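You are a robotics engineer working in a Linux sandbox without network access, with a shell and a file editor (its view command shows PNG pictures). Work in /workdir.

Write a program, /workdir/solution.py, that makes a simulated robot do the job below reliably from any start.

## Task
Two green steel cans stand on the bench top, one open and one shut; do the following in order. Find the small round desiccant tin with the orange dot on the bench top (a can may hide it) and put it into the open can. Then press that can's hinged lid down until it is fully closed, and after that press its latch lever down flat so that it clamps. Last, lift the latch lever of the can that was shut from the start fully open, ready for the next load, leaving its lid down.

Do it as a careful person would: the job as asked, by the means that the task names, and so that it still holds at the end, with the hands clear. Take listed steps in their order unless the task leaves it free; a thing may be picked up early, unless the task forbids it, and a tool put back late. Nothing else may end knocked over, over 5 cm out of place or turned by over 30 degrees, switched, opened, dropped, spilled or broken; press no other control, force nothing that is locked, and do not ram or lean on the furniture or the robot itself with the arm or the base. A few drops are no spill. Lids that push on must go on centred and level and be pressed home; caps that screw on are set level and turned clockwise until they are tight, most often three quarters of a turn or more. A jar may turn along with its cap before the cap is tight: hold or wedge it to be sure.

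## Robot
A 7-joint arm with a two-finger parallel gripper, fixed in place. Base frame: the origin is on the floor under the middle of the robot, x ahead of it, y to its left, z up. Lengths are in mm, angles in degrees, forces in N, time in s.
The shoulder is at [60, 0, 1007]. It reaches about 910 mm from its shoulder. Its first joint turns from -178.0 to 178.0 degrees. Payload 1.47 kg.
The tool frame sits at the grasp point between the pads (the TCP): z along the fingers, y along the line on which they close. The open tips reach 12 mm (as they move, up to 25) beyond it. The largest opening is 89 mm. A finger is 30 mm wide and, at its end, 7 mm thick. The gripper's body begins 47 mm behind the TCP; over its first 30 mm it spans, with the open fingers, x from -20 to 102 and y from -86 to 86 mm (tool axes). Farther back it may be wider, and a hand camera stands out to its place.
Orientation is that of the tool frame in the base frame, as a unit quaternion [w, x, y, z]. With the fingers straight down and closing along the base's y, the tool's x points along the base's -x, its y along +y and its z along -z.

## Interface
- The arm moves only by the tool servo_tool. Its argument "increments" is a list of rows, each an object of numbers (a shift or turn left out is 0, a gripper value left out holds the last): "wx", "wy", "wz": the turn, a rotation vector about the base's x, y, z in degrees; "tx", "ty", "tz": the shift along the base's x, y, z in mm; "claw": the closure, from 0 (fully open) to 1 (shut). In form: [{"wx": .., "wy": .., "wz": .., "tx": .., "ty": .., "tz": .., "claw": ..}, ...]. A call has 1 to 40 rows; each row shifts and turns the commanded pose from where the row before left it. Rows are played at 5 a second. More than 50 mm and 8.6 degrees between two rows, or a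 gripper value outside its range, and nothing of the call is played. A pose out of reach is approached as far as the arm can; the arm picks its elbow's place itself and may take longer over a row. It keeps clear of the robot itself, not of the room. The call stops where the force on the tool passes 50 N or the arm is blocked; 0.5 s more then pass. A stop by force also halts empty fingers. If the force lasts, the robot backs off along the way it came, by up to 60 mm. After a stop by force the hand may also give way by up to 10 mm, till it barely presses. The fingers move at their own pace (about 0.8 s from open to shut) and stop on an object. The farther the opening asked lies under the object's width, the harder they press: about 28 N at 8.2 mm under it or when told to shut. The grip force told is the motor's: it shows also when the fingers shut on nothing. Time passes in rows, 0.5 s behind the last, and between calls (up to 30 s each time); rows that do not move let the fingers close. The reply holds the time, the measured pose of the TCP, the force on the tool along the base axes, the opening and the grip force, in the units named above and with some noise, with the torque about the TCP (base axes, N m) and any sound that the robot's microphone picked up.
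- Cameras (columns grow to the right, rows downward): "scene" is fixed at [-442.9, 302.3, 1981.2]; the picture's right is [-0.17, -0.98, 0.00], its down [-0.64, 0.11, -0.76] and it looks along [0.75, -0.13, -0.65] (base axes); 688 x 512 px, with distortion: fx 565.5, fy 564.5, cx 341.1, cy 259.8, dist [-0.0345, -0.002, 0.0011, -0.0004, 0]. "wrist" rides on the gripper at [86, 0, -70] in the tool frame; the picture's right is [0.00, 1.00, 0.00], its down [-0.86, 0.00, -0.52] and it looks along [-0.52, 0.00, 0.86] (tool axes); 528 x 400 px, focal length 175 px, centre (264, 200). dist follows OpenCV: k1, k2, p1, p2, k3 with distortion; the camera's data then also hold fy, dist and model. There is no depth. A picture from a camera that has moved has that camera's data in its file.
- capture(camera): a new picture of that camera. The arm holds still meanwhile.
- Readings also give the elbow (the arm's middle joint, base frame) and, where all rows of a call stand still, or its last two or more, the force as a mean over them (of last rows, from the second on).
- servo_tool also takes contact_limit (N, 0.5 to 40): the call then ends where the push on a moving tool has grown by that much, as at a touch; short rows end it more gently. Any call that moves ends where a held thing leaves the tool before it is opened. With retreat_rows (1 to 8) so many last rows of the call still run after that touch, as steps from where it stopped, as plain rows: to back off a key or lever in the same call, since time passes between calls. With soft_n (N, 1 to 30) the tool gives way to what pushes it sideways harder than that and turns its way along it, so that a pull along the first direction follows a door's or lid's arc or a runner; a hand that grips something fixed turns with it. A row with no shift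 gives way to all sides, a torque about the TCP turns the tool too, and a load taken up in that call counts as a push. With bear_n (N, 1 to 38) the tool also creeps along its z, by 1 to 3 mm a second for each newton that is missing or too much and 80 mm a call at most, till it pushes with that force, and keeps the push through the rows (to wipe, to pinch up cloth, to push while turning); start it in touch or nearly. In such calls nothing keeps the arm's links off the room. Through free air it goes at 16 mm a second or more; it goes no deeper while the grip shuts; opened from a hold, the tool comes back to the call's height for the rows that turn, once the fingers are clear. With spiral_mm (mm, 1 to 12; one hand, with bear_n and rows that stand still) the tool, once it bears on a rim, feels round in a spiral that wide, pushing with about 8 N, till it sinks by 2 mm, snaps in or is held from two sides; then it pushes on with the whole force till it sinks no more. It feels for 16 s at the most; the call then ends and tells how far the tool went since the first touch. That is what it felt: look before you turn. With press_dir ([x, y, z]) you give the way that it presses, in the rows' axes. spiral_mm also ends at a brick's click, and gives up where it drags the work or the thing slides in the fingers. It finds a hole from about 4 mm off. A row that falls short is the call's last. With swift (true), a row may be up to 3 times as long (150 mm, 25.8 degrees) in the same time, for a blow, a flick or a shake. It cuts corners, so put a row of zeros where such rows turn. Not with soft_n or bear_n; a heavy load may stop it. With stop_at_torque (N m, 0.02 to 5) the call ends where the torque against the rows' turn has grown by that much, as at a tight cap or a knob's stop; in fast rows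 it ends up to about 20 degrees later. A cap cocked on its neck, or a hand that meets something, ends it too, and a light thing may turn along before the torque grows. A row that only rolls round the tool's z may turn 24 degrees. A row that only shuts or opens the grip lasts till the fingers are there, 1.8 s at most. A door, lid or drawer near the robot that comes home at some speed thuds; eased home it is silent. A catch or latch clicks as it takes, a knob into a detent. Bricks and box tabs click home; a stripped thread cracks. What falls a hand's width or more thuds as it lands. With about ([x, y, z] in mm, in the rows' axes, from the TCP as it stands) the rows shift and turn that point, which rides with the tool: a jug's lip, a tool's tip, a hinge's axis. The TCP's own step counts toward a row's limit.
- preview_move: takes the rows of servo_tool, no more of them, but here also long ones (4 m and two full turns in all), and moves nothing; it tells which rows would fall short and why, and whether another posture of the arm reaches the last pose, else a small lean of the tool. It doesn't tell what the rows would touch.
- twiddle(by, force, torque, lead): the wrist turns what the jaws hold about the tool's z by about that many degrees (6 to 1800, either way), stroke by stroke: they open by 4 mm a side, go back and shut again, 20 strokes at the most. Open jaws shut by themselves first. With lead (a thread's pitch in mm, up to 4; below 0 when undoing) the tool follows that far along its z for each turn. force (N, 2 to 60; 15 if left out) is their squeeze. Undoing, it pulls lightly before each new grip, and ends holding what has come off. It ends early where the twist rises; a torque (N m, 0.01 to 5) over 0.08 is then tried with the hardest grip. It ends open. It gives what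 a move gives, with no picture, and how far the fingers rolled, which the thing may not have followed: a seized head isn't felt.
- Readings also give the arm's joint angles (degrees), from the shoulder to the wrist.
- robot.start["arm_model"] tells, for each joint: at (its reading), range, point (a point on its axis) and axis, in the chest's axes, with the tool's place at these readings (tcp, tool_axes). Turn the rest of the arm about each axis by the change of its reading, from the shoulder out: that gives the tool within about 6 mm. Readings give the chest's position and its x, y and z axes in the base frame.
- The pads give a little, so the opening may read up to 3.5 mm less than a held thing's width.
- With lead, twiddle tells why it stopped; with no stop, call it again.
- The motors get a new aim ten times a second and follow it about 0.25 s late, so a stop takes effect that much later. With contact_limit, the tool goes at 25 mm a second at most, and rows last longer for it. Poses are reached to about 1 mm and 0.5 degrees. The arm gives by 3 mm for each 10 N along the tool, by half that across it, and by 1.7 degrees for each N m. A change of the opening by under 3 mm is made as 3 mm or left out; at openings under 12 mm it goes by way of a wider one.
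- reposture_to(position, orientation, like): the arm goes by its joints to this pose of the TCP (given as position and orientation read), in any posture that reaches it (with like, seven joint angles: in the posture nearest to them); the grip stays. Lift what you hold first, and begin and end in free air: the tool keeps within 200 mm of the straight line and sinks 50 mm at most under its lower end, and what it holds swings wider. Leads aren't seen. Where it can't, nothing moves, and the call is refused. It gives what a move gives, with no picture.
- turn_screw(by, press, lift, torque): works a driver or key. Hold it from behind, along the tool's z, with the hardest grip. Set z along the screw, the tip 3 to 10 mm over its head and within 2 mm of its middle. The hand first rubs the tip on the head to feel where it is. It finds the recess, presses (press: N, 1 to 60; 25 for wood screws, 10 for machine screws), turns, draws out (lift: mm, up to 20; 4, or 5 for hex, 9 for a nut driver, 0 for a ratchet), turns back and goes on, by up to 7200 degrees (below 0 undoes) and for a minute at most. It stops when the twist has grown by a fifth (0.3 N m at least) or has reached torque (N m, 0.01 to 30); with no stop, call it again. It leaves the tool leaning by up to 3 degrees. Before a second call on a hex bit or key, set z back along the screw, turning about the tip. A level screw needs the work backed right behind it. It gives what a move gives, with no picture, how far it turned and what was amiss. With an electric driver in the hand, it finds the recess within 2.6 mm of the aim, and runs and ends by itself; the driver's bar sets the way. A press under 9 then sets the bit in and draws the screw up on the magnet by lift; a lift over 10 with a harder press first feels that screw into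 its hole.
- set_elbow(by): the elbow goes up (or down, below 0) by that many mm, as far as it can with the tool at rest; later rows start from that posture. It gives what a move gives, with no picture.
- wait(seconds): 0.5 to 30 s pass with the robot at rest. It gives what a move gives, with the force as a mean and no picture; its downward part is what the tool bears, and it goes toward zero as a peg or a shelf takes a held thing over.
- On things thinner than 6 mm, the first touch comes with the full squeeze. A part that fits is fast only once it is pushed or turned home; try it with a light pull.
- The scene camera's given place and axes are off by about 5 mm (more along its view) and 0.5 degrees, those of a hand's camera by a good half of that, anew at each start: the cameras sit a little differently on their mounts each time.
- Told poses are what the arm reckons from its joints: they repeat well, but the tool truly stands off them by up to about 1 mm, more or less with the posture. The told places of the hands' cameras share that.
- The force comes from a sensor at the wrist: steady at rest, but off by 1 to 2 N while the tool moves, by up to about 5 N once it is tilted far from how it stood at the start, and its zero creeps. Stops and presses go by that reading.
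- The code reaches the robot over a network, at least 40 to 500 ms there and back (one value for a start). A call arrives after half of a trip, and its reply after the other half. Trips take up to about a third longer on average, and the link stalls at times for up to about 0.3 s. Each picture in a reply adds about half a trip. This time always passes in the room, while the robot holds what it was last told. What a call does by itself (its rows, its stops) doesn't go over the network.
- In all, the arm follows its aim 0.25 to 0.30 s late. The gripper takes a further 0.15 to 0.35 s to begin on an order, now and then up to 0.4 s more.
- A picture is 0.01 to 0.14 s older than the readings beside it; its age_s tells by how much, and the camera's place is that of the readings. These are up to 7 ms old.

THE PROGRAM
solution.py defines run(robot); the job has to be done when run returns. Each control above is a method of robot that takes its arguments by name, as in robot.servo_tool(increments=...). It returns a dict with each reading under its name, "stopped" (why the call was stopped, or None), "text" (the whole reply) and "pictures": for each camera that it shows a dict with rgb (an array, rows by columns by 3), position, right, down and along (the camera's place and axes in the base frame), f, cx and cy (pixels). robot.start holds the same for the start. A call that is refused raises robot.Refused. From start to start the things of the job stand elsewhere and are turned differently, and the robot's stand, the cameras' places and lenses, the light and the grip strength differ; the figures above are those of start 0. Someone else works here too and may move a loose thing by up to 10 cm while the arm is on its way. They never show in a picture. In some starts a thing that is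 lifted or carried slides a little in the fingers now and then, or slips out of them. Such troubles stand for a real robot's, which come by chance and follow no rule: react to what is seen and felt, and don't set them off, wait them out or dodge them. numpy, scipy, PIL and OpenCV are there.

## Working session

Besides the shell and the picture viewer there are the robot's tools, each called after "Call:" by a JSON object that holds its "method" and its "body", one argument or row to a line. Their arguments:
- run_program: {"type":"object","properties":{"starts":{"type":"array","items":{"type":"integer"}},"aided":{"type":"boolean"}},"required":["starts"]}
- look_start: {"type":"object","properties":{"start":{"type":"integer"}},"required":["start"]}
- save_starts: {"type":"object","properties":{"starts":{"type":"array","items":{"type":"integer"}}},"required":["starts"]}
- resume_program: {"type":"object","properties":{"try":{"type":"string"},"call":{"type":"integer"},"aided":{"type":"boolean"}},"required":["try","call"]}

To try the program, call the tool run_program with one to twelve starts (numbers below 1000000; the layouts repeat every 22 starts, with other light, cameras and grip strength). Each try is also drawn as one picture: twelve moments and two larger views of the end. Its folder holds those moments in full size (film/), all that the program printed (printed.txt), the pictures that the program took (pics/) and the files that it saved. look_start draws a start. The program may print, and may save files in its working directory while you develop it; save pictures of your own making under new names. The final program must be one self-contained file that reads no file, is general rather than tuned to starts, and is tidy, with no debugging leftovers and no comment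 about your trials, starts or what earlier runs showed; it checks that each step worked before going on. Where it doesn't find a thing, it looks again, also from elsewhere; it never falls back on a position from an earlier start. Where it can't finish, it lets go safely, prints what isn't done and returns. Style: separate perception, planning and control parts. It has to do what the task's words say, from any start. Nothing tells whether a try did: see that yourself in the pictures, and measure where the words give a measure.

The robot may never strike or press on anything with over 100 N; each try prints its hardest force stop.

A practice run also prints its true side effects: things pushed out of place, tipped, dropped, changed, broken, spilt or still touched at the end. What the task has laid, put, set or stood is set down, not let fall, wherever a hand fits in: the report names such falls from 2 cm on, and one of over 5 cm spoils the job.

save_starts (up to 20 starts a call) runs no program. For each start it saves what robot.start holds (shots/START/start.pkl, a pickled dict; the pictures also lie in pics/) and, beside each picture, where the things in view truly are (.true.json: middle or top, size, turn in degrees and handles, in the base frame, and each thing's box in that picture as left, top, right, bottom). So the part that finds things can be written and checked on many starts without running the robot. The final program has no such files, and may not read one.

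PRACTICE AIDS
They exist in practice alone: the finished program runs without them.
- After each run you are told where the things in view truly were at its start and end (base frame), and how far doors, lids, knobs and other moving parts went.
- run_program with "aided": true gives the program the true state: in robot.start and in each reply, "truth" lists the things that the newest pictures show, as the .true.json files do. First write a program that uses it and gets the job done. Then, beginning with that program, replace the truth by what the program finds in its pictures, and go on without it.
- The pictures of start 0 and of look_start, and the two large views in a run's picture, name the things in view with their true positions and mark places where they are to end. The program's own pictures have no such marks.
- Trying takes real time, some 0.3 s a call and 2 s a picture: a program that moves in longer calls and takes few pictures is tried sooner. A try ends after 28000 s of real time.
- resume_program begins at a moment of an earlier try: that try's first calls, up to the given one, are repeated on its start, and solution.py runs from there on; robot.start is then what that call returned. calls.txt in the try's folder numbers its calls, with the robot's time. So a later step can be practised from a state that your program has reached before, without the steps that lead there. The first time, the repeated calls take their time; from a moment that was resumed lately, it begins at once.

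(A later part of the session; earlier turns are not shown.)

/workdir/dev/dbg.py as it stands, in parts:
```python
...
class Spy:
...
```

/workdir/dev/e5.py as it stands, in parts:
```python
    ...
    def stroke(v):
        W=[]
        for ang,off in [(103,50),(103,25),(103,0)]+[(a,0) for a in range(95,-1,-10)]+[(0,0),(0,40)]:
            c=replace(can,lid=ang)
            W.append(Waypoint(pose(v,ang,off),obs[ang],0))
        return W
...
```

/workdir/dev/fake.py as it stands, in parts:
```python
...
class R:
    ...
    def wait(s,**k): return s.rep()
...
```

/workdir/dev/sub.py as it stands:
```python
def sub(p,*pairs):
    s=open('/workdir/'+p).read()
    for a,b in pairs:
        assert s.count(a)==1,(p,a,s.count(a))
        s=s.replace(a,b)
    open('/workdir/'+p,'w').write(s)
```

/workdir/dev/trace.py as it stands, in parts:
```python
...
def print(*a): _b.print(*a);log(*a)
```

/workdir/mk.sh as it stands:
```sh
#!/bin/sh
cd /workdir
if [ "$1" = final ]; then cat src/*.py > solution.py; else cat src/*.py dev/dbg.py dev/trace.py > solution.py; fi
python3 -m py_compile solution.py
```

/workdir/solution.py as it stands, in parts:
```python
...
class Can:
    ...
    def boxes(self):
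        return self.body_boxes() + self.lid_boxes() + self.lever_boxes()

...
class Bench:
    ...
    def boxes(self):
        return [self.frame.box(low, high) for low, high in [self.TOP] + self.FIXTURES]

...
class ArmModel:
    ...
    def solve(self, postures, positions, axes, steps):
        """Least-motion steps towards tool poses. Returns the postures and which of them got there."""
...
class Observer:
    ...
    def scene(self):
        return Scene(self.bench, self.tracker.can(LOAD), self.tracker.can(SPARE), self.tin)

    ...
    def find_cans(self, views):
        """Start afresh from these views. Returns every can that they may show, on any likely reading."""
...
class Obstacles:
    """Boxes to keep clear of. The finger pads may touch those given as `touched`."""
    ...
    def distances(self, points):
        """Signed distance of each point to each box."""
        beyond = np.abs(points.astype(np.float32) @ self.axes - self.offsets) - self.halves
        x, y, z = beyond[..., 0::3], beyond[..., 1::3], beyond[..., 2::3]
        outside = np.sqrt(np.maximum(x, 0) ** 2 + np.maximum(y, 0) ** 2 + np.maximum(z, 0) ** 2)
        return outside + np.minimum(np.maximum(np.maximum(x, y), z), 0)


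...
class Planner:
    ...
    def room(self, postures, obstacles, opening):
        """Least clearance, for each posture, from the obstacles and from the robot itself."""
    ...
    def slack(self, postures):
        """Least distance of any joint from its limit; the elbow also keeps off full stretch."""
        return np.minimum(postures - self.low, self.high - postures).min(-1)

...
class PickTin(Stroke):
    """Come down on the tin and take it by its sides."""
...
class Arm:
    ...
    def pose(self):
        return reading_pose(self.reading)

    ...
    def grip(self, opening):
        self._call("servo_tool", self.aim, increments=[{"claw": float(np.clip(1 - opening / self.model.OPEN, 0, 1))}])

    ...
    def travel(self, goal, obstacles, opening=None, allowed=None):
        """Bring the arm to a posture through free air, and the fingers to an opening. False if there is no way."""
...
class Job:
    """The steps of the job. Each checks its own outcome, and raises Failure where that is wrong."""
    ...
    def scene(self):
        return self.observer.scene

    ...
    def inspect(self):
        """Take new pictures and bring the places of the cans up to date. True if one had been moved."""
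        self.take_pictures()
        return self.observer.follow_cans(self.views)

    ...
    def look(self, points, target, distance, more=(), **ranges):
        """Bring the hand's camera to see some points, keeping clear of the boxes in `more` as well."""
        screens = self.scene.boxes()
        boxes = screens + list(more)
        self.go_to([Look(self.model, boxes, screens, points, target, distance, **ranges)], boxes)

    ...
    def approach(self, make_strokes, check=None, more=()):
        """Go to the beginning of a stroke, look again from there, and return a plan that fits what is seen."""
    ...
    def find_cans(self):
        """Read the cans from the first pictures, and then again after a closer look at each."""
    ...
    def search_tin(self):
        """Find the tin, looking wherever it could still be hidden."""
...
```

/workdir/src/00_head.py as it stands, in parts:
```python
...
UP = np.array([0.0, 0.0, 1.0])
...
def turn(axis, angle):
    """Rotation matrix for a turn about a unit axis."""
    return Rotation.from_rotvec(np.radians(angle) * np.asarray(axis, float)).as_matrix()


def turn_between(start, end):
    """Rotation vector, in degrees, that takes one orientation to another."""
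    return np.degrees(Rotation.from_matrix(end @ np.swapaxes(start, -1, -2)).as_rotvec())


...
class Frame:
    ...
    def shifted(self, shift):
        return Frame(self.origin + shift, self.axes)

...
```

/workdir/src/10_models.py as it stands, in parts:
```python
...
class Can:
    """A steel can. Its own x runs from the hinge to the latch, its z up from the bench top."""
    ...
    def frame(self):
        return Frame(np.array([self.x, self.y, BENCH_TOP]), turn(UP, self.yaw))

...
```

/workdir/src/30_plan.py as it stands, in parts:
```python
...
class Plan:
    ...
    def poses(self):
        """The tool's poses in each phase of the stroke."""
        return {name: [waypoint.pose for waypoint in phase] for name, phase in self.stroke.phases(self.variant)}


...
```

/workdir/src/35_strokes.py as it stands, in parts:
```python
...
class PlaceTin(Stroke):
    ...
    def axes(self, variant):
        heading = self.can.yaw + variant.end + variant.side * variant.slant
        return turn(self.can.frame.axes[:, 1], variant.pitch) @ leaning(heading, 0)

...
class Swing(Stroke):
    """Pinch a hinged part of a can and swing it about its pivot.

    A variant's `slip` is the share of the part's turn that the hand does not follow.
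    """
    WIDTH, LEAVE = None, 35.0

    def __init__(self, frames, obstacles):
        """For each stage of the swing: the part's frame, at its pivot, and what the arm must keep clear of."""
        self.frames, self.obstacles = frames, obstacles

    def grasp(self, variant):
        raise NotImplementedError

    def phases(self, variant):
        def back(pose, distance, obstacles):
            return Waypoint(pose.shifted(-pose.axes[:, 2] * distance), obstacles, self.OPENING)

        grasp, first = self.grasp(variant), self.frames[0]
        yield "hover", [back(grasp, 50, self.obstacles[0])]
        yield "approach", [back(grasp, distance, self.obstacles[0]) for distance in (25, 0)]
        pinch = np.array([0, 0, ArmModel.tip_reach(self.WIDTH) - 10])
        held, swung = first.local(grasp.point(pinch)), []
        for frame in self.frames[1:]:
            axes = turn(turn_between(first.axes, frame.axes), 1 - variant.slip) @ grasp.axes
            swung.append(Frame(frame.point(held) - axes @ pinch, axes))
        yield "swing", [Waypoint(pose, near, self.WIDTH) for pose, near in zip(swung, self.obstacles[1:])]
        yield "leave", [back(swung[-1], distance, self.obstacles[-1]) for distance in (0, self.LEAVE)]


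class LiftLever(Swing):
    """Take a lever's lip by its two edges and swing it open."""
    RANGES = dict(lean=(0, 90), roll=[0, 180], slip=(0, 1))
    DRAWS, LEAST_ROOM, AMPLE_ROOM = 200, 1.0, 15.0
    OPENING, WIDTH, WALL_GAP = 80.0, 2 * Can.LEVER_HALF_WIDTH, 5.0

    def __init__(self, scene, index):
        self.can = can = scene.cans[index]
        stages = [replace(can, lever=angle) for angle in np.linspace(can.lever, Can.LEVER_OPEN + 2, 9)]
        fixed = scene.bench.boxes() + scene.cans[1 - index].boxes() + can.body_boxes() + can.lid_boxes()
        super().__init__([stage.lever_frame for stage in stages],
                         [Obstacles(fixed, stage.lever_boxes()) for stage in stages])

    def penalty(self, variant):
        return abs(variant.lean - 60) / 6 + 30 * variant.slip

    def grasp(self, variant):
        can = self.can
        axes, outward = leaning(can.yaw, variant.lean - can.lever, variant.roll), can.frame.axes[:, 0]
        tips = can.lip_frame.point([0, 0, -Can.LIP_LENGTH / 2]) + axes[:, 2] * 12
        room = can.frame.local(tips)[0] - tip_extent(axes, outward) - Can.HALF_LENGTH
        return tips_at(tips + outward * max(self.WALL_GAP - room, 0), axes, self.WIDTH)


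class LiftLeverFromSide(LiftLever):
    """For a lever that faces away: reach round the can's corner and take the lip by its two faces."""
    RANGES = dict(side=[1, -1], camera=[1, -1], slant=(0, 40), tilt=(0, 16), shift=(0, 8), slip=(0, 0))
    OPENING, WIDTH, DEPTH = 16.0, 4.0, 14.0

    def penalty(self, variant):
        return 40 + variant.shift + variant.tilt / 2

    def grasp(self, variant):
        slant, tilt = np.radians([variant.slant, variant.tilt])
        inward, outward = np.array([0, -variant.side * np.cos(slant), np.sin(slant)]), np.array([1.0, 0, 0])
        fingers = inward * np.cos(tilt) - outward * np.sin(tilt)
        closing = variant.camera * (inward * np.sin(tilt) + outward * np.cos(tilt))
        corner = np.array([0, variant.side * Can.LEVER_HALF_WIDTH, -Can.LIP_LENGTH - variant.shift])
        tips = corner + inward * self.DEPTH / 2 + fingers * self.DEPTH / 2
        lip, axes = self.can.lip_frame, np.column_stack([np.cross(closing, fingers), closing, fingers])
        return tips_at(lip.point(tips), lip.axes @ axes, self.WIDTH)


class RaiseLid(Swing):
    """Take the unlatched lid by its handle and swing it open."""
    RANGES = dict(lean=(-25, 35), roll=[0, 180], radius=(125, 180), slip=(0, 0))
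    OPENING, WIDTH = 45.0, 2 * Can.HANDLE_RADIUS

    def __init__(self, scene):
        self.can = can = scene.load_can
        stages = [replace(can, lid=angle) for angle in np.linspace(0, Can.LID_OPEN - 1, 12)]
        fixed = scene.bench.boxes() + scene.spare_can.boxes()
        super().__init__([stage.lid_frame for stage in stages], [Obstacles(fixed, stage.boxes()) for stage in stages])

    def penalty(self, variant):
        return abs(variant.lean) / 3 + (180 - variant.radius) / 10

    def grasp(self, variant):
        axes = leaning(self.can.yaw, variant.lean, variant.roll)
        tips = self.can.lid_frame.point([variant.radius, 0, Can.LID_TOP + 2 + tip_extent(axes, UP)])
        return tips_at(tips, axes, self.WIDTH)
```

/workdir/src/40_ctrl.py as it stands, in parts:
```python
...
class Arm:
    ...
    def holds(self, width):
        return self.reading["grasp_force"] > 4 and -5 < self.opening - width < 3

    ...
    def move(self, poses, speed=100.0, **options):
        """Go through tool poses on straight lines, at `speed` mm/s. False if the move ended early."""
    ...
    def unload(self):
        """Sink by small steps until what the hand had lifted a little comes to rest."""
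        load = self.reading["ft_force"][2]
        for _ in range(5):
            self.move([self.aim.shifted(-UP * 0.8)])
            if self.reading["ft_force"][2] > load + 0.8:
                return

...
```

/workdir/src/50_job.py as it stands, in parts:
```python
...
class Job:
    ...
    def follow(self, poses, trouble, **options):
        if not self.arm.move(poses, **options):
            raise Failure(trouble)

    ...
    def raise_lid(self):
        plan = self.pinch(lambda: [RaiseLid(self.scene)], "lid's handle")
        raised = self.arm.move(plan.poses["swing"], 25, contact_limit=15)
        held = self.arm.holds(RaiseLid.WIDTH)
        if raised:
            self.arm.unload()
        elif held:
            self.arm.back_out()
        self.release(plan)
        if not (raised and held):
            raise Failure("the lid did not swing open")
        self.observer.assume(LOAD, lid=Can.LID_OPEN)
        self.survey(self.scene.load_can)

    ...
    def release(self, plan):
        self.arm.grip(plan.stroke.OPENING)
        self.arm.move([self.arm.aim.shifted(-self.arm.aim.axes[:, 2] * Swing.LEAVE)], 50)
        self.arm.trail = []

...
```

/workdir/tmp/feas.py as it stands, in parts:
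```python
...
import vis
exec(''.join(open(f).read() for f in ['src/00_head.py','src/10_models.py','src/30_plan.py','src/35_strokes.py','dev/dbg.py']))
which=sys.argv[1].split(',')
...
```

Call:
{"method": "run_program", "body": {
  "starts": [3,0,7],
  "aided": true
}}

```text
start 3: the program ran to its end; ended at 49 s after 34 calls; force stops 0; side effects: none; picture: runs/022_start3/film.png
truly, at the start (base frame, mm): orange-dot desiccant tin middle [551.0, -624.0, 887.0], turned -141.0 degrees; can lid middle [475.0, -286.0, 1066.0], turned to -0.0 degrees (shut 0.0, open 103.0); can latch middle [555.0, -422.0, 1022.0], turned to 0.0 degrees (shut 0.0, open 70.0); can latch middle [510.0, 200.0, 1022.0], turned to -0.0 degrees (shut 0.0, open 70.0); waiting unmarked steel can middle [476.0, -289.0, 971.0], turned -150.0 degrees; can lid middle [668.0, 200.0, 1066.0], turned to -0.0 degrees (shut 0.0, open 103.0)
truly, at the end (base frame, mm): orange-dot desiccant tin middle [551.0, -624.0, 887.0], turned -141.0 degrees; can lid middle [475.0, -286.0, 1066.0], turned to -0.0 degrees (shut 0.0, open 103.0); can latch middle [555.0, -422.0, 1022.0], turned to 0.0 degrees (shut 0.0, open 70.0); can latch middle [473.0, 199.0, 1053.0], turned to 69.5 degrees (shut 0.0, open 70.0); can lid middle [668.0, 200.0, 1066.0], turned to -0.0 degrees (shut 0.0, open 103.0); lot 2210 steel can middle [665.0, 200.0, 971.0], turned 90.0 degrees
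truly, parts that move: can lid turns from 0 (shut) to 103 (open) degrees: -0 at the start, -0 to -0 on the way, -0 at the end; can latch turns from 0 (shut) to 70 (open) degrees: 0 at the start, 0 to 0 on the way, 0 at the end; can latch turns from 0 (shut) to 70 (open) degrees: -0 at the start, -0 to 0.1 on the way, 0.1 at the end; can lid turns from 0 (shut) to 103 (open) degrees: -0 at the start, -0 to 0.3 on the way, -0 at the end; can lid turns from 0 (shut) to 103 (open) degrees: -0 at the start, -0 to -0 on the way, -0 at the end; bench scale tare button slides from 0 (shut) to 2 (open) mm: -0 at the start, -0 to -0 on the way, -0 at the end; can latch turns from 0 (shut) to 70 (open) degrees: 35.3 at the start, 35.3 to 70 on the way, 69.5 at the end; can latch turns from 0 (shut) to 70 (open) degrees: 70 at the start, 70 to 70 on the way, 70 at the end
half [-0.9, -1.7, -1.9] [0.1, 0.07, -0.01] [('latch', 35.3), ('lid', -0.0)]
end [-1.5, -2.2, -2.4] [0.02, -0.13, -0.02] [('latch', 70.0), ('lid', 0.3)]
twist 4 [-0.3, -0.6, -2.0] [0.0, -0.22, -0.02] [('latch', 70.0), ('lid', 0.2)]
twist 8 [-0.9, -1.1, -1.8] [0.0, -0.24, -0.05] [('latch', 70.0), ('lid', 0.1)]
twist 12 [-0.5, -0.7, -2.0] [0.04, -0.26, -0.02] [('latch', 70.0), ('lid', 0.1)]
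twist 16 [2.2, -0.8, -2.0] [-0.1, -0.31, -0.05] [('latch', 70.0), ('lid', 0.0)]
released [-0.8, -0.4, -0.4] [0.03, -0.07, -0.04] [('latch', 69.5), ('lid', -0.0)]

start 0: the program ran to its end; ended at 68 s after 34 calls; force stops 0; side effects: none; picture: runs/022_start0/film.png
truly, at the start (base frame, mm): orange-dot desiccant tin middle [778.0, 181.0, 887.0], turned -72.0 degrees; can lid middle [323.0, 163.0, 1209.0], turned to 103.0 degrees (shut 0.0, open 103.0); can latch middle [304.0, 138.0, 1401.0], turned to 70.0 degrees (shut 0.0, open 70.0); can latch middle [255.0, 538.0, 1022.0], turned to -0.0 degrees (shut 0.0, open 70.0); waiting unmarked steel can middle [440.0, 319.0, 971.0], turned -37.0 degrees
truly, at the end (base frame, mm): orange-dot desiccant tin middle [778.0, 181.0, 887.0], turned -72.0 degrees; can lid middle [323.0, 163.0, 1209.0], turned to 103.0 degrees (shut 0.0, open 103.0); can latch middle [304.0, 138.0, 1401.0], turned to 70.0 degrees (shut 0.0, open 70.0); can latch middle [228.0, 513.0, 1053.0], turned to 69.5 degrees (shut 0.0, open 70.0); can lid middle [366.0, 650.0, 1066.0], turned to -0.0 degrees (shut 0.0, open 103.0); lot 2210 steel can middle [364.0, 648.0, 971.0], turned 135.0 degrees; waiting unmarked steel can middle [440.0, 319.0, 971.0], turned -37.0 degrees
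truly, parts that move: can lid turns from 0 (shut) to 103 (open) degrees: 103 at the start, 103 to 103 on the way, 103 at the end; can latch turns from 0 (shut) to 70 (open) degrees: 70 at the start, 70 to 70 on the way, 70 at the end; can latch turns from 0 (shut) to 70 (open) degrees: -0 at the start, -0 to 35.5 on the way, 35.5 at the end; can lid turns from 0 (shut) to 103 (open) degrees: 103 at the start, 103 to 103 on the way, 103 at the end; can lid turns from 0 (shut) to 103 (open) degrees: -0 at the start, -0 to -0 on the way, 0 at the end; bench scale tare button slides from 0 (shut) to 2 (open) mm: -0 at the start, -0 to -0 on the way, -0 at the end; can latch turns from 0 (shut) to 70 (open) degrees: 70 at the start, 70 to 70 on the way, 70 at the end; can lid turns from 0 (shut) to 103 (open) degrees: 0.4 at the start, -0 to 0.4 on the way, -0 at the end
half [0.5, -1.3, -3.0] [-0.09, 0.05, 0.02] [('latch', 35.5), ('lid', 0.0)]
end [-2.3, -3.5, -2.4] [0.0, -0.1, -0.02] [('latch', 70.0), ('lid', 0.4)]
twist 4 [-2.5, -3.3, -2.5] [0.05, -0.15, -0.06] [('latch', 70.0), ('lid', 0.4)]
twist 8 [-3.0, -2.4, -2.0] [0.03, -0.32, 0.0] [('latch', 70.0), ('lid', 0.2)]
twist 12 [-2.7, -0.4, -1.8] [-0.05, -0.36, 0.04] [('latch', 70.0), ('lid', 0.2)]
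twist 16 [-2.0, -1.1, -1.9] [0.09, -0.26, 0.05] [('latch', 70.0), ('lid', 0.1)]
released [-0.1, 0.1, -0.2] [0.0, -0.02, 0.04] [('latch', 69.5), ('lid', -0.0)]

start 7: the program ran to its end; ended at 55 s after 34 calls; force stops 0; side effects: can waiting lid is still touched; picture: runs/022_start7/film.png
truly, at the start (base frame, mm): orange-dot desiccant tin middle [786.0, 180.0, 887.0], turned -26.0 degrees; can lid middle [361.0, 261.0, 1209.0], turned to 103.0 degrees (shut 0.0, open 103.0); can latch middle [338.0, 283.0, 1401.0], turned to 70.0 degrees (shut 0.0, open 70.0); can latch middle [326.0, 396.0, 1022.0], turned to -0.0 degrees (shut 0.0, open 70.0); waiting unmarked steel can middle [504.0, 128.0, 971.0], turned -133.0 degrees
truly, at the end (base frame, mm): orange-dot desiccant tin middle [786.0, 180.0, 887.0], turned -26.0 degrees; can lid middle [367.0, 257.0, 1211.0], turned to 100.1 degrees (shut 0.0, open 103.0); can latch middle [352.0, 272.0, 1404.0], turned to 70.0 degrees (shut 0.0, open 70.0); can latch middle [299.0, 371.0, 1051.0], turned to 65.8 degrees (shut 0.0, open 70.0); can lid middle [436.0, 507.0, 1066.0], turned to -0.0 degrees (shut 0.0, open 103.0); lot 2210 steel can middle [435.0, 506.0, 971.0], turned 135.0 degrees; waiting unmarked steel can middle [504.0, 129.0, 971.0], turned -133.0 degrees
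truly, parts that move: can lid turns from 0 (shut) to 103 (open) degrees: 103 at the start, 103 to 103 on the way, 103 at the end; can latch turns from 0 (shut) to 70 (open) degrees: 70 at the start, 70 to 70 on the way, 70 at the end; can latch turns from 0 (shut) to 70 (open) degrees: -0 at the start, -0 to -0 on the way, -0 at the end; can lid turns from 0 (shut) to 103 (open) degrees: 103 at the start, 102.7 to 103 on the way, 102.7 at the end; can lid turns from 0 (shut) to 103 (open) degrees: -0 at the start, -0 to -0 on the way, -0 at the end; bench scale tare button slides from 0 (shut) to 2 (open) mm: -0 at the start, -0 to -0 on the way, -0 at the end; can latch turns from 0 (shut) to 70 (open) degrees: 0.1 at the start, 0.1 to 0.1 on the way, 0.1 at the end; can latch turns from 0 (shut) to 70 (open) degrees: 33 at the start, 33 to 33.5 on the way, 33.5 at the end
half [1.3, -0.1, -3.4] [-0.18, -0.05, -0.04] [('latch', 33.5), ('lid', 0.8)]
end [0.4, -3.5, -3.3] [-0.07, 0.03, 0.12] [('latch', 61.3), ('lid', 2.8)]
twist 4 [-3.6, -5.4, -2.8] [-0.13, 0.05, -0.21] [('latch', 66.0), ('lid', 1.8)]
twist 8 [-4.3, -4.0, -2.6] [-0.09, -0.16, -0.07] [('latch', 70.0), ('lid', 1.2)]
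twist 12 [-2.0, -4.4, -2.7] [0.11, 0.07, 0.15] [('latch', 70.0), ('lid', 1.0)]
twist 16 [-2.8, -3.1, -2.6] [-0.06, -0.22, 0.01] [('latch', 70.0), ('lid', 1.1)]
released [0.3, 0.0, -0.1] [0.0, 0.04, 0.01] [('latch', 65.8), ('lid', -0.0)]
```

```bash
cd /workdir && cat > tmp/e1.py <<'EOF'
exec(open('/workdir/dev/sub.py').read())
sub('src/35_strokes.py',
('''    """Pinch a hinged part of a can and swing it about its pivot.

    A variant's `slip` is the share of the part's turn that the hand does not follow.
    """
    WIDTH, LEAVE = None, 35.0
''','''    """Pinch a hinged part of a can and swing it about its pivot; the hand turns ahead of it by LEAD."""
    WIDTH, LEAD, LEAVE = None, 0.0, 35.0
'''),
('''            axes = turn(turn_between(first.axes, frame.axes), 1 - variant.slip) @ grasp.axes
''','''            axes = turn(first.axes[:, 1], -self.LEAD) @ frame.axes @ first.axes.T @ grasp.axes
'''),
('''    """Take a lever's lip by its two edges and swing it open."""
    RANGES = dict(lean=(0, 90), roll=[0, 180], slip=(0, 1))
''','''    """Take a lever's lip by its two edges and swing it open. The twist of the pads keeps the lid from lifting."""
    RANGES = dict(lean=(0, 90), roll=[0, 180])
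'''),
('''    OPENING, WIDTH, WALL_GAP = 80.0, 2 * Can.LEVER_HALF_WIDTH, 5.0''','''    OPENING, WIDTH, LEAD, WALL_GAP = 80.0, 2 * Can.LEVER_HALF_WIDTH, 8.0, 5.0'''),
(''' / 6 + 30 * variant.slip''',''' / 6'''),
('''shift=(0, 8), slip=(0, 0))
    OPENING, WIDTH, DEPTH = 16.0, 4.0, 14.0''','''shift=(0, 8))
    OPENING, WIDTH, LEAD, DEPTH = 16.0, 4.0, 0.0, 14.0'''),
('''radius=(125, 180), slip=(0, 0))''','''radius=(125, 180))'''))
sub('src/40_ctrl.py',('''        for _ in range(5):
            self.move([self.aim.shifted(-UP * 0.8)])
            if self.reading["ft_force"][2] > load + 0.8:''','''        for _ in range(12):
            self.move([self.aim.shifted(-UP * 0.8)])
            if self.reading["ft_force"][2] > load + 1.1:'''))
sub('src/50_job.py',('''        self.arm.move(plan.poses["swing"], 25, contact_limit=15)
        self.release(plan)
''','''        self.arm.move(plan.poses["swing"], 25, contact_limit=15)
        if self.arm.holds(plan.stroke.WIDTH):
            self.arm.unload()
        self.release(plan)
'''))
EOF
python3 tmp/e1.py; ./mk.sh
```

```text
(no output)
```

Call:
{"method": "run_program", "body": {
  "starts": [7,11,35,12]
}}

```text
start 7: the program ran to its end; ended at 204 s after 106 calls; force stops 0; side effects: none; picture: runs/023_start7/film.png
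truly, at the start (base frame, mm): orange-dot desiccant tin middle [786.0, 180.0, 887.0], turned -26.0 degrees; can lid middle [361.0, 261.0, 1209.0], turned to 103.0 degrees (shut 0.0, open 103.0); can latch middle [338.0, 283.0, 1401.0], turned to 70.0 degrees (shut 0.0, open 70.0); can latch middle [326.0, 396.0, 1022.0], turned to -0.0 degrees (shut 0.0, open 70.0); waiting unmarked steel can middle [504.0, 128.0, 971.0], turned -133.0 degrees
truly, at the end (base frame, mm): can lid middle [501.0, 129.0, 1066.0], turned to -0.0 degrees (shut 0.0, open 103.0); can latch middle [615.0, 20.0, 1022.0], turned to -0.0 degrees (shut 0.0, open 70.0); can latch middle [299.0, 371.0, 1054.0], turned to 70.0 degrees (shut 0.0, open 70.0); can lid middle [437.0, 508.0, 1066.0], turned to -0.0 degrees (shut 0.0, open 103.0); lot 2210 steel can middle [435.0, 506.0, 971.0], turned 135.0 degrees; waiting unmarked steel can middle [503.0, 127.0, 971.0], turned -134.0 degrees
truly, parts that move: can lid turns from 0 (shut) to 103 (open) degrees: 103 at the start, -0 to 103 on the way, -0 at the end; can latch turns from 0 (shut) to 70 (open) degrees: 70 at the start, 70 to 70 on the way, 70 at the end; can latch turns from 0 (shut) to 70 (open) degrees: -0 at the start, -0 to -0 on the way, 0 at the end; can lid turns from 0 (shut) to 103 (open) degrees: 103 at the start, 103 to 103 on the way, 103 at the end; can lid turns from 0 (shut) to 103 (open) degrees: -0 at the start, -0 to 0.4 on the way, -0 at the end; bench scale tare button slides from 0 (shut) to 2 (open) mm: -0 at the start, -0 to -0 on the way, -0 at the end; reset button slides from 0 (shut) to 4 (open) mm: -0 at the start, -0 to -0 on the way, -0 at the end; right bench drawer slides from 0 (shut) to 360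 (open) mm: 0 at the start, 0 to 0 on the way, 0 at the end
The job is done.
refused 0

start 11: the program ran to its end; ended at 189 s after 100 calls; force stops 0; side effects: none; picture: runs/023_start11/film.png
truly, at the start (base frame, mm): orange-dot desiccant tin middle [667.0, -129.0, 887.0], turned 36.0 degrees; waiting unmarked steel can top [410.0, 279.0, 883.0], turned 13.0 degrees; can lid middle [454.0, 93.0, 1209.0], turned to 103.0 degrees (shut 0.0, open 103.0); can latch middle [461.0, 62.0, 1401.0], turned to 70.0 degrees (shut 0.0, open 70.0); can latch middle [220.0, 502.0, 1022.0], turned to -0.0 degrees (shut 0.0, open 70.0); waiting unmarked steel can middle [409.0, 283.0, 971.0], turned 13.0 degrees
truly, at the end (base frame, mm): can lid middle [412.0, 279.0, 1066.0], turned to -0.0 degrees (shut 0.0, open 103.0); can latch middle [377.0, 433.0, 1022.0], turned to -0.0 degrees (shut 0.0, open 70.0); can latch middle [192.0, 478.0, 1054.0], turned to 70.0 degrees (shut 0.0, open 70.0); can lid middle [330.0, 615.0, 1066.0], turned to -0.0 degrees (shut 0.0, open 103.0); lot 2210 steel can middle [328.0, 613.0, 971.0], turned 135.0 degrees; waiting unmarked steel can middle [411.0, 282.0, 971.0], turned 13.0 degrees
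truly, parts that move: can lid turns from 0 (shut) to 103 (open) degrees: 103 at the start, 103 to 103 on the way, 103 at the end; can latch turns from 0 (shut) to 70 (open) degrees: 70 at the start, 70 to 70 on the way, 70 at the end; can latch turns from 0 (shut) to 70 (open) degrees: -0 at the start, -0 to -0 on the way, -0 at the end; can lid turns from 0 (shut) to 103 (open) degrees: 103 at the start, 5.5 to 103 on the way, 5.5 at the end; can lid turns from 0 (shut) to 103 (open) degrees: -0 at the start, -0 to -0 on the way, -0 at the end; right bench drawer slides from 0 (shut) to 360 (open) mm: 0 at the start, 0 to 0 on the way, 0 at the end; can latch turns from 0 (shut) to 70 (open) degrees: 68.1 at the start, 68.1 to 68.1 on the way, 68.1 at the end; can lid turns from 0 (shut) to 103 (open) degrees: -0 at the start, -0 to -0 on the way, -0 at the end
The job is done.
refused 0

start 35: the program ran to its end; ended at 222 s after 103 calls; force stops 0; side effects: none; picture: runs/023_start35/film.png
truly, at the start (base frame, mm): orange-dot desiccant tin middle [727.0, -16.0, 887.0], turned -131.0 degrees; waiting unmarked steel can top [522.0, 209.0, 883.0], turned -153.0 degrees; can lid middle [437.0, 380.0, 1209.0], turned to 103.0 degrees (shut 0.0, open 103.0); can latch middle [422.0, 408.0, 1401.0], turned to 70.0 degrees (shut 0.0, open 70.0); can latch middle [255.0, 467.0, 1022.0], turned to -0.0 degrees (shut 0.0, open 70.0); waiting unmarked steel can middle [524.0, 205.0, 971.0], turned -153.0 degrees
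truly, at the end (base frame, mm): can lid middle [523.0, 208.0, 1066.0], turned to -0.0 degrees (shut 0.0, open 103.0); can latch middle [593.0, 67.0, 1022.0], turned to -0.0 degrees (shut 0.0, open 70.0); can latch middle [229.0, 440.0, 1053.0], turned to 69.6 degrees (shut 0.0, open 70.0); can lid middle [366.0, 578.0, 1066.0], turned to -0.0 degrees (shut 0.0, open 103.0); lot 2210 steel can middle [364.0, 576.0, 971.0], turned 135.0 degrees; waiting unmarked steel can middle [524.0, 205.0, 971.0], turned -153.0 degrees
truly, parts that move: can lid turns from 0 (shut) to 103 (open) degrees: 103 at the start, -0 to 103 on the way, -0 at the end; can latch turns from 0 (shut) to 70 (open) degrees: 70 at the start, 70 to 70 on the way, 70 at the end; can latch turns from 0 (shut) to 70 (open) degrees: -0 at the start, -0 to 70 on the way, 69.6 at the end; can lid turns from 0 (shut) to 103 (open) degrees: 103 at the start, -0 to 103 on the way, -0 at the end; can lid turns from 0 (shut) to 103 (open) degrees: -0 at the start, -0 to -0 on the way, -0 at the end; right bench drawer slides from 0 (shut) to 360 (open) mm: 0 at the start, 0 to 0 on the way, 0 at the end; can latch turns from 0 (shut) to 70 (open) degrees: 68.3 at the start, 68.3 to 68.3 on the way, 68.3 at the end; can latch turns from 0 (shut) to 70 (open) degrees: 45.3 at the start, -0 to 45.3 on the way, -0 at the end
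While putting the tin into the open can: the fingers missed the tin
The job is done.
refused 0

start 12: the program ran to its end; ended at 217 s after 119 calls; force stops 0; side effects: none; picture: runs/023_start12/film.png
truly, at the start (base frame, mm): orange-dot desiccant tin middle [842.0, 32.0, 887.0], turned 40.0 degrees; can lid middle [608.0, 88.0, 1209.0], turned to 103.0 degrees (shut 0.0, open 103.0); can latch middle [635.0, 71.0, 1401.0], turned to 70.0 degrees (shut 0.0, open 70.0); can latch middle [255.0, 467.0, 1022.0], turned to -0.0 degrees (shut 0.0, open 70.0); waiting unmarked steel can middle [442.0, 191.0, 971.0], turned 58.0 degrees
truly, at the end (base frame, mm): can lid middle [445.0, 190.0, 1066.0], turned to -0.0 degrees (shut 0.0, open 103.0); can latch middle [311.0, 273.0, 1022.0], turned to -0.0 degrees (shut 0.0, open 70.0); can latch middle [229.0, 440.0, 1054.0], turned to 69.8 degrees (shut 0.0, open 70.0); can lid middle [367.0, 578.0, 1066.0], turned to -0.0 degrees (shut 0.0, open 103.0); lot 2210 steel can middle [365.0, 576.0, 971.0], turned 135.0 degrees; waiting unmarked steel can middle [442.0, 191.0, 971.0], turned 58.0 degrees
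truly, parts that move: can lid turns from 0 (shut) to 103 (open) degrees: 103 at the start, -0 to 103 on the way, -0 at the end; can latch turns from 0 (shut) to 70 (open) degrees: 70 at the start, 70 to 70 on the way, 70 at the end; can latch turns from 0 (shut) to 70 (open) degrees: -0 at the start, -0 to 70 on the way, 69.8 at the end; can lid turns from 0 (shut) to 103 (open) degrees: 103 at the start, -0 to 103 on the way, -0 at the end; can lid turns from 0 (shut) to 103 (open) degrees: -0 at the start, -0 to 0.4 on the way, -0 at the end; bench scale tare button slides from 0 (shut) to 2 (open) mm: -0 at the start, -0 to -0 on the way, -0 at the end; right bench drawer slides from 0 (shut) to 360 (open) mm: 0 at the start, 0 to 0 on the way, 0 at the end; can latch turns from 0 (shut) to 70 (open) degrees: 68.9 at the start, 68.9 to 68.9 on the way, 68.9 at the end
While putting the tin into the open can: the arm was stopped on its way: the held thing left the tool; the commanded pose is now the measured one
The job is done.
refused 4
```

```bash
cd /workdir && for r in 35 12; do echo == $r; cut -c1-250 runs/023_start$r/trace.txt | grep -v "^#[0-9]* captu" | grep -v "^  follow" | awk '/find_tin/{p=1} /plans.*LowerLid/{p=0} p'; done
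```

```text
== 35
  find_tin True [727.8 -16.8 894. ]
  plans 380 0.4s PickTin headi=-146 lean=-0 room 33.4 score 72 [10, 47, -25, 51, 18, 86, -43]
#10 servo t25 [ 283.   425.4 1286.8] F [ 0.  -0.3  0.3] op 72.0 0.1 q [48, -22, 10, 102, 8, 60, -72]   []
#11 repos t27 [ 307.8  351.3 1504.3] F [ 0.2 -0.2 -0.5] op 72.0 0.1 q [52, -21, -3, 77, 16, 65, -78]  dq 1  []
#12 repos t30 [ 671.4  138.2 1227.1] F [ 0.1 -0.3 -0.2] op 72.0 0.1 q [23, 14, -16, 67, 13, 73, -67]  dq 1  []
#13 repos t32 [ 698.7  101.4 1166.6] F [ 0.  -0.1  0. ] op 72.0 0.2 q [20, 22, -18, 63, 13, 76, -61]  dq 2  []
#14 repos t33 [ 718.4   62.7 1105.2] F [0.6 0.  1.2] op 72.0 0.0 q [16, 30, -19, 58, 14, 79, -55]  dq 2  []
#15 repos t35 [ 724.    44.3 1070.8] F [-0.3  0.1  0. ] op 72.0 0.0 q [14, 34, -20, 57, 15, 80, -52]  dq 2  []
#16 repos t36 [ 727.8   23.3 1038.5] F [ 0.3 -0.1 -0.3] op 72.0 0.0 q [12, 38, -20, 55, 15, 82, -48]  dq 3  []
#17 repos t37 [ 728.5    3.2 1006.5] F [ 0.2 -0.1 -0.2] op 72.0 0.0 q [11, 42, -21, 53, 15, 84, -45]  dq 3  []
#18 repos t38 [727.8 -17.1 974.8] F [ 0.1 -0.1  0.3] op 72.0 0.1 q [9, 46, -21, 51, 15, 85, -42]  dq 4  []
  find_tin True [726.6 -18.3 894. ]
  adjust PickTin headi=-146 lean=-0 room 33.4 score 80 [9, 46, -21, 52, 15, 85, -42]
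#21 servo t43 [726.9 -18.3 974.7] F [ 0.  -0.1 -0.1] op 72.0 0.0 q [9, 46, -21, 52, 15, 85, -42]   []
#22 servo t47 [725.8 -17.8 904.6] F [ 0.1 -0.5  0.3] op 72.0 0.0 q [10, 45, -20, 64, 15, 73, -43]   []
#23 servo t49 [726.9 -18.1 904.4] F [ 0.1 -0.3 -0.1] op 0.0 15.2 q [10, 45, -20, 64, 15, 73, -43]   []
#24 servo t51 [726.4 -18.3 904. ] F [0.1 0.  0.3] op 72.0 0.0 q [10, 45, -20, 64, 15, 73, -43]   []
While putting the tin into the open can: the fingers missed the tin
#25 servo t53 [726.3 -18.  974.3] F [ 0.1 -0.2 -0.3] op 72.0 0.1 q [8, 45, -20, 52, 14, 84, -42]   []
  find_tin True [691.7 -61.4 894. ]
  plans 476 0.4s PickTin headi=-133 lean=-0 room 33.4 score 79 [6, 35, -18, 69, 11, 78, -58]
#28 repos t58 [691.3 -61.2 974.2] F [-0.1 -0.1  0.3] op 72.0 0.0 q [7, 35, -19, 69, 11, 78, -58]  dq 1  []
  find_tin True [693.1 -60.9 894. ]
  adjust PickTin headi=-133 lean=-0 room 33.4 score 80 [7, 36, -19, 68, 11, 78, -59]
#31 servo t62 [692.7 -60.8 974.3] F [ 0.1 -0.2  0.2] op 72.0 0.1 q [7, 36, -19, 68, 11, 78, -58]   []
#32 servo t66 [692.7 -60.2 904.3] F [ 0.3 -0.3  0.3] op 72.0 0.0 q [7, 37, -18, 77, 12, 68, -59]   []
#33 servo t68 [693.  -60.4 904.9] F [ 0.5 -0.5  2.3] op 52.1 21.1 q [7, 37, -18, 77, 12, 68, -59]   []
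#34 servo t70 [692.7 -61.2 954.1] F [-0.1  0.1 -0.6] op 52.1 20.7 q [6, 36, -18, 71, 11, 75, -58]   []
  plans 483 0.6s PlaceTin along=73 end=0 side=1 slant=29 pitch=-0 room 9.0 score 73 [17, 10, -1, 77, 0, 93, -129]
#35 repos t73 [ 649.    30.1 1136.2] F [ 0.1 -0.1 -0.3] op 52.1 20.4 q [9, 16, -10, 72, 7, 82, -82]  dq 3  []
#36 repos t75 [ 553.5  144.7 1137.2] F [ 0.4 -0.4 -0.2] op 52.1 21.1 q [16, 10, 1, 77, 0, 93, -129]  dq 2  []
  adjust PlaceTin along=73 end=0 side=1 slant=29 pitch=-0 room 9.0 score 77 [15, 10, 1, 77, 0, 93, -129]
#39 servo t80 [ 554.2  143.3 1137.7] F [-0.1 -0.5 -0.3] op 52.1 21.1 q [15, 10, 1, 77, 0, 93, -129]   []
#40 servo t89 [554.3 143.7 937.5] F [ 0.  -0.1 -0.2] op 52.1 20.7 q [15, 10, 2, 110, -1, 60, -128]   []
#41 servo t92 [554.6 143.8 909.2] F [-0.1 -0.3  0.5] op 52.1 20.5 q [14, 12, 2, 112, -1, 56, -128]  ['stopped in row 12: the force on the tool changed by as much '] []
#42 servo t94 [554.6 143.8 909.2] F [ 0.  -0.3  0.3] op 57.6 0.0 q [14, 12, 2, 112, -1, 56, -129]   []
#43 servo t99 [ 554.5  142.8 1136.9] F [ 0.5 -0.2  0. ] op 57.6 0.1 q [14, 10, 3, 77, -1, 93, -129]   []
  find_tin True [555.1 143.5 894. ]
== 12
  find_tin True [845.   31.7 894. ]
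  plans 172 0.3s PickTin headi=-167 lean=22 room 18.2 score 52 [-23, 55, 50, 55, -41, 63, 4]
#10 servo t24 [ 169.1  493.1 1233.1] F [ 0.  -0.1 -0.2] op 71.8 0.1 q [98, -4, -3, 90, -40, 84, 59]   []
  route 3 2.0s
#11 repos t28 [ 492.4  281.7 1386.7] F [0.1 0.3 0. ] op 71.8 0.0 q [72, -5, -18, 76, -50, 81, 74]  dq 7  []
#12 repos t31 [ 528.6 -115.6 1534.8] F [-0.2  0.2  0. ] op 71.8 0.0 q [36, -6, -24, 61, -60, 77, 88]  dq 5  []
#13 repos t32 [ 544.6 -249.2 1436.6] F [0.1 0.2 0.9] op 71.8 0.1 q [13, 10, -25, 52, -46, 84, 50]  dq 0  []
#14 repos t34 [ 531.  -319.2 1383.9] F [ 0.2  0.2 -0.1] op 71.8 0.0 q [3, 17, -28, 48, -39, 88, 30]  dq 0  []
#15 repos t35 [ 505.5 -387.1 1328.5] F [0.  0.  0.3] op 71.8 0.1 q [-8, 26, -28, 43, -34, 93, 12]  dq 2  []
#16 repos t36 [ 578.6 -361.5 1270.3] F [0.4 0.4 0.2] op 71.8 0.1 q [-7, 31, -25, 42, -30, 89, 9]  dq 4  []
#17 repos t38 [ 639.7 -329.  1210.1] F [0.2 0.3 0. ] op 71.8 0.1 q [-11, 33, -11, 46, -34, 85, 9]  dq 0  []
#18 repos t40 [ 692.8 -285.2 1147.6] F [0.1 0.  0. ] op 71.8 0.0 q [-12, 37, -2, 47, -34, 81, 8]  dq 2  []
#19 repos t41 [ 735.3 -231.9 1089.2] F [0.1 0.  0. ] op 71.8 0.1 q [-14, 40, 8, 48, -35, 78, 7]  dq 2  []
#20 repos t42 [ 768.5 -172.1 1041.2] F [ 0.2  0.1 -0.2] op 71.8 0.0 q [-16, 44, 18, 50, -36, 74, 6]  dq 2  []
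#21 repos t43 [ 792.4 -107.2 1002.1] F [ 0.2 -0.1 -0.7] op 71.8 0.1 q [-18, 47, 27, 52, -36, 70, 4]  dq 3  []
#22 repos t45 [818.3  25.6 972.8] F [ 0.   0.1 -0.1] op 71.8 0.0 q [-22, 54, 47, 55, -38, 62, 2]  dq 3  []
  find_tin True [841.   31.7 894. ]
  adjust PickTin headi=-165 lean=21 room 18.9 score 65 [-23, 54, 48, 55, -37, 62, 0]
#25 servo t48 [814.8  25.1 974.1] F [ 0.1  0.  -0.3] op 71.8 0.0 q [-23, 54, 48, 55, -37, 62, 0]   []
#26 servo t51 [839.   31.4 908.9] F [0.  0.1 0. ] op 71.8 0.0 q [-18, 62, 44, 49, -38, 59, -1]   []
#27 servo t53 [839.   31.4 909.1] F [0.3 0.1 1.9] op 51.7 28.2 q [-18, 62, 44, 49, -38, 59, -1]   []
#28 servo t55 [822.   26.8 955.9] F [ 0.   0.1 -0.5] op 51.7 27.7 q [-21, 56, 45, 54, -36, 61, -1]   []
  plans 386 0.5s PlaceTin along=-19 end=180 side=-1 slant=30 pitch=-14 room 8.7 score 63 [-24, 14, 45, 75, 1, 103, -97]
#29 repos t58 [ 789.3  -67.5 1201. ] F [ 0.1  0.1 -0.2] op 26.2 1.8 q [-29, 33, 28, 54, 14, 59, -45]  dq 1 ['heard: thud', 'stopped: the held thing left the tool; the commanded pose is'] []
While putting the tin into the open can: the arm was stopped on its way: the held thing left the tool; the commanded pose is now the measured one
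  find_tin True [776.4 -83.9 894. ]
  plans 270 0.3s PickTin headi=180 lean=8 room 35.2 score 72 [-15, 48, 18, 49, -13, 76, -2]
#32 servo t63 [ 789.6  -67.9 1199.7] F [-0.2  0.1 -0.2] op 71.4 0.1 q [-29, 33, 28, 54, 14, 59, -44]   []
#33 repos t64 [ 791.   -68.3 1138.1] F [ 0.2  0.  -0.4] op 71.4 0.1 q [-24, 37, 23, 53, 10, 64, -35]  dq 2  []
#34 repos t65 [ 786.4  -70.8 1079.6] F [-0.2 -0.1 -0.2] op 71.4 0.1 q [-22, 40, 22, 52, 1, 67, -24]  dq 1  []
#35 repos t66 [ 777.4  -76.6 1024.8] F [ 0.1  0.2 -0.2] op 71.4 0.0 q [-17, 44, 17, 50, -3, 72, -14]  dq 3  []
#36 repos t67 [765.6 -84.1 976. ] F [ 0.   0.1 -0.2] op 71.4 0.1 q [-15, 48, 17, 49, -12, 76, -2]  dq 1  []
  find_tin True [777.7 -84.6 894. ]
  adjust PickTin headi=180 lean=9 room 35.3 score 74 [-15, 48, 17, 48, -12, 76, -2]
#39 servo t70 [766.6 -85.1 975.1] F [-0.2  0.2 -0.2] op 71.4 0.0 q [-15, 48, 17, 48, -12, 76, -2]   []
#40 servo t74 [777.  -84.7 906.3] F [-0.2  0.  -0.1] op 71.4 0.0 q [-15, 52, 16, 54, -13, 67, -2]   []
#41 servo t76 [777.  -84.5 906.6] F [-0.1  0.1 -0.2] op 51.3 28.2 q [-15, 51, 16, 54, -13, 67, -2]   []
#42 servo t77 [769.6 -84.8 955.7] F [ 0.   0.2 -0.5] op 51.3 27.8 q [-15, 49, 16, 51, -12, 73, -2]   []
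  plans 413 0.6s PlaceTin along=19 end=180 side=-1 slant=29 pitch=-9 room 9.0 score 68 [-4, -2, 24, 90, 7, 97, -99]
#43 repos t81 [ 711.2 -161.9 1084.3] F [ 0.1  0.3 -0.7] op 51.3 27.7 q [-20, 39, 17, 45, -14, 88, 20]  dq 3  []
#44 repos t82 [ 683.3 -102.5 1452.9] F [ 0.1 -0.5 -0.8] op 50.5 25.6 q [-14, 21, 12, 33, -13, 70, 52]  dq 3  []
REFUSED reposture_to it found no way there; nothing moved [ -2.   3.  25.  44. -16.  76.  -9.]
#45 repos t84 [ 632.    16.9 1493.1] F [-0.2  0.1 -0.7] op 50.5 25.5 q [-8, 12, 19, 40, -14, 72, 22]  dq 1  []
#46 repos t85 [ 556.   126.6 1523.5] F [-0.4 -0.1 -0.9] op 50.5 25.8 q [-3, 3, 25, 44, -16, 76, -9]  dq 1  []
#47 repos t88 [ 462.7  177.6 1136.7] F [ 0.   0.  -0.3] op 50.5 25.6 q [-1, -2, 21, 90, 7, 97, -98]  dq 3  []
  adjust PlaceTin along=13 end=180 side=-1 slant=29 pitch=-7 room 9.0 score 74 [-1, -3, 21, 91, 6, 96, -98]
#50 servo t91 [ 461.7  178.1 1136.8] F [ 0.2 -0.2 -0.9] op 50.5 25.6 q [-1, -3, 21, 91, 6, 95, -98]   []
#51 servo t100 [441.1 191.1 936.8] F [ 0.   0.  -0.4] op 50.5 25.6 q [2, -4, 22, 125, 8, 62, -99]   []
#52 servo t102 [439.5 193.5 916. ] F [-0.4 -0.3  0.6] op 50.5 25.4 q [2, -2, 22, 128, 8, 58, -99]  ['stopped in row 10: the force on the tool changed by as much '] []
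#53 servo t104 [439.7 192.5 915.8] F [0.  0.2 0. ] op 58.5 0.1 q [2, -2, 22, 127, 8, 59, -99]   []
#54 servo t108 [ 462.2  177.4 1136.7] F [-0.1  0.   0. ] op 58.5 0.0 q [1, -2, 19, 91, 6, 96, -98]   []
  find_tin True [439.2 188.7 894. ]
```

```bash
cd /workdir && cat > tmp/probe2.py <<'EOF'
def run(robot):
    spy=_SPY[0]=Spy(robot,False)
    job=Job(spy);job.find_cans();arm=job.arm
    job.search_tin()
    def tin():
        for t in spy.truth:
            if 'desiccant' in t['name']: return t
    for tilt,h in ((15,250),(35,250),(60,200),(105,110)):
        plan=job.approach(lambda:[PickTin(job.scene)])
        arm.move(plan.poses['descend'],contact_limit=6);arm.grip(0)
        if not job.holding_tin: print('missed');break
        arm.move(plan.poses['lift']);p=arm.pose
        ok=False
        for k in range(400):
            r=job.planner.random
            A=turn(UP,r.uniform(-180,180));A=A@turn(p.axes[:,1],r.choice([-1,1])*tilt)@p.axes
            pos=np.r_[job.scene.tin[:2]+r.normal(size=2)*k/6,880+h]
            q,good=job.model.solve([arm.posture],pos[None],A[None],30)
            if good[0] and job.planner.slack(q)[0]>6 and job.planner.room(q,Obstacles(job.scene.boxes()),52)[0]>15 and Obstacles(job.scene.boxes()[1:]).distances(np.r_[pos[:2],890][None]).min()>60 and arm.travel(q[0],Obstacles(job.scene.boxes())): ok=True;break
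        if not ok: print('no pose');break
        at=arm.pose.origin;arm.grip(72);spy.wait(seconds=2)
        job.look(np.r_[at[:2],890][None],np.r_[at[:2],890],(250,450));job.inspect();t=tin()
        print('tilt',tilt,'from',at.round(),'->',t and (t['centre'],t.get('tilt')))
        if not t: break
        job.observer.tin=np.r_[t['centre'][:2],894.]
        if t.get('tilt',0)>30:
            for d in ((450,600),(200,300)):
                job.look(job.scene.tin[None],job.scene.tin,d);job.inspect()
            job.approach(lambda:[PickTin(job.scene)])
            break
    _pickle.dump((_REC,{k:v for k,v in robot.start.items() if k!='pictures'}),open('rec.pkl','wb'))
EOF
cat src/*.py dev/dbg.py dev/trace.py tmp/probe2.py > solution.py
```

```text
(no output)
```

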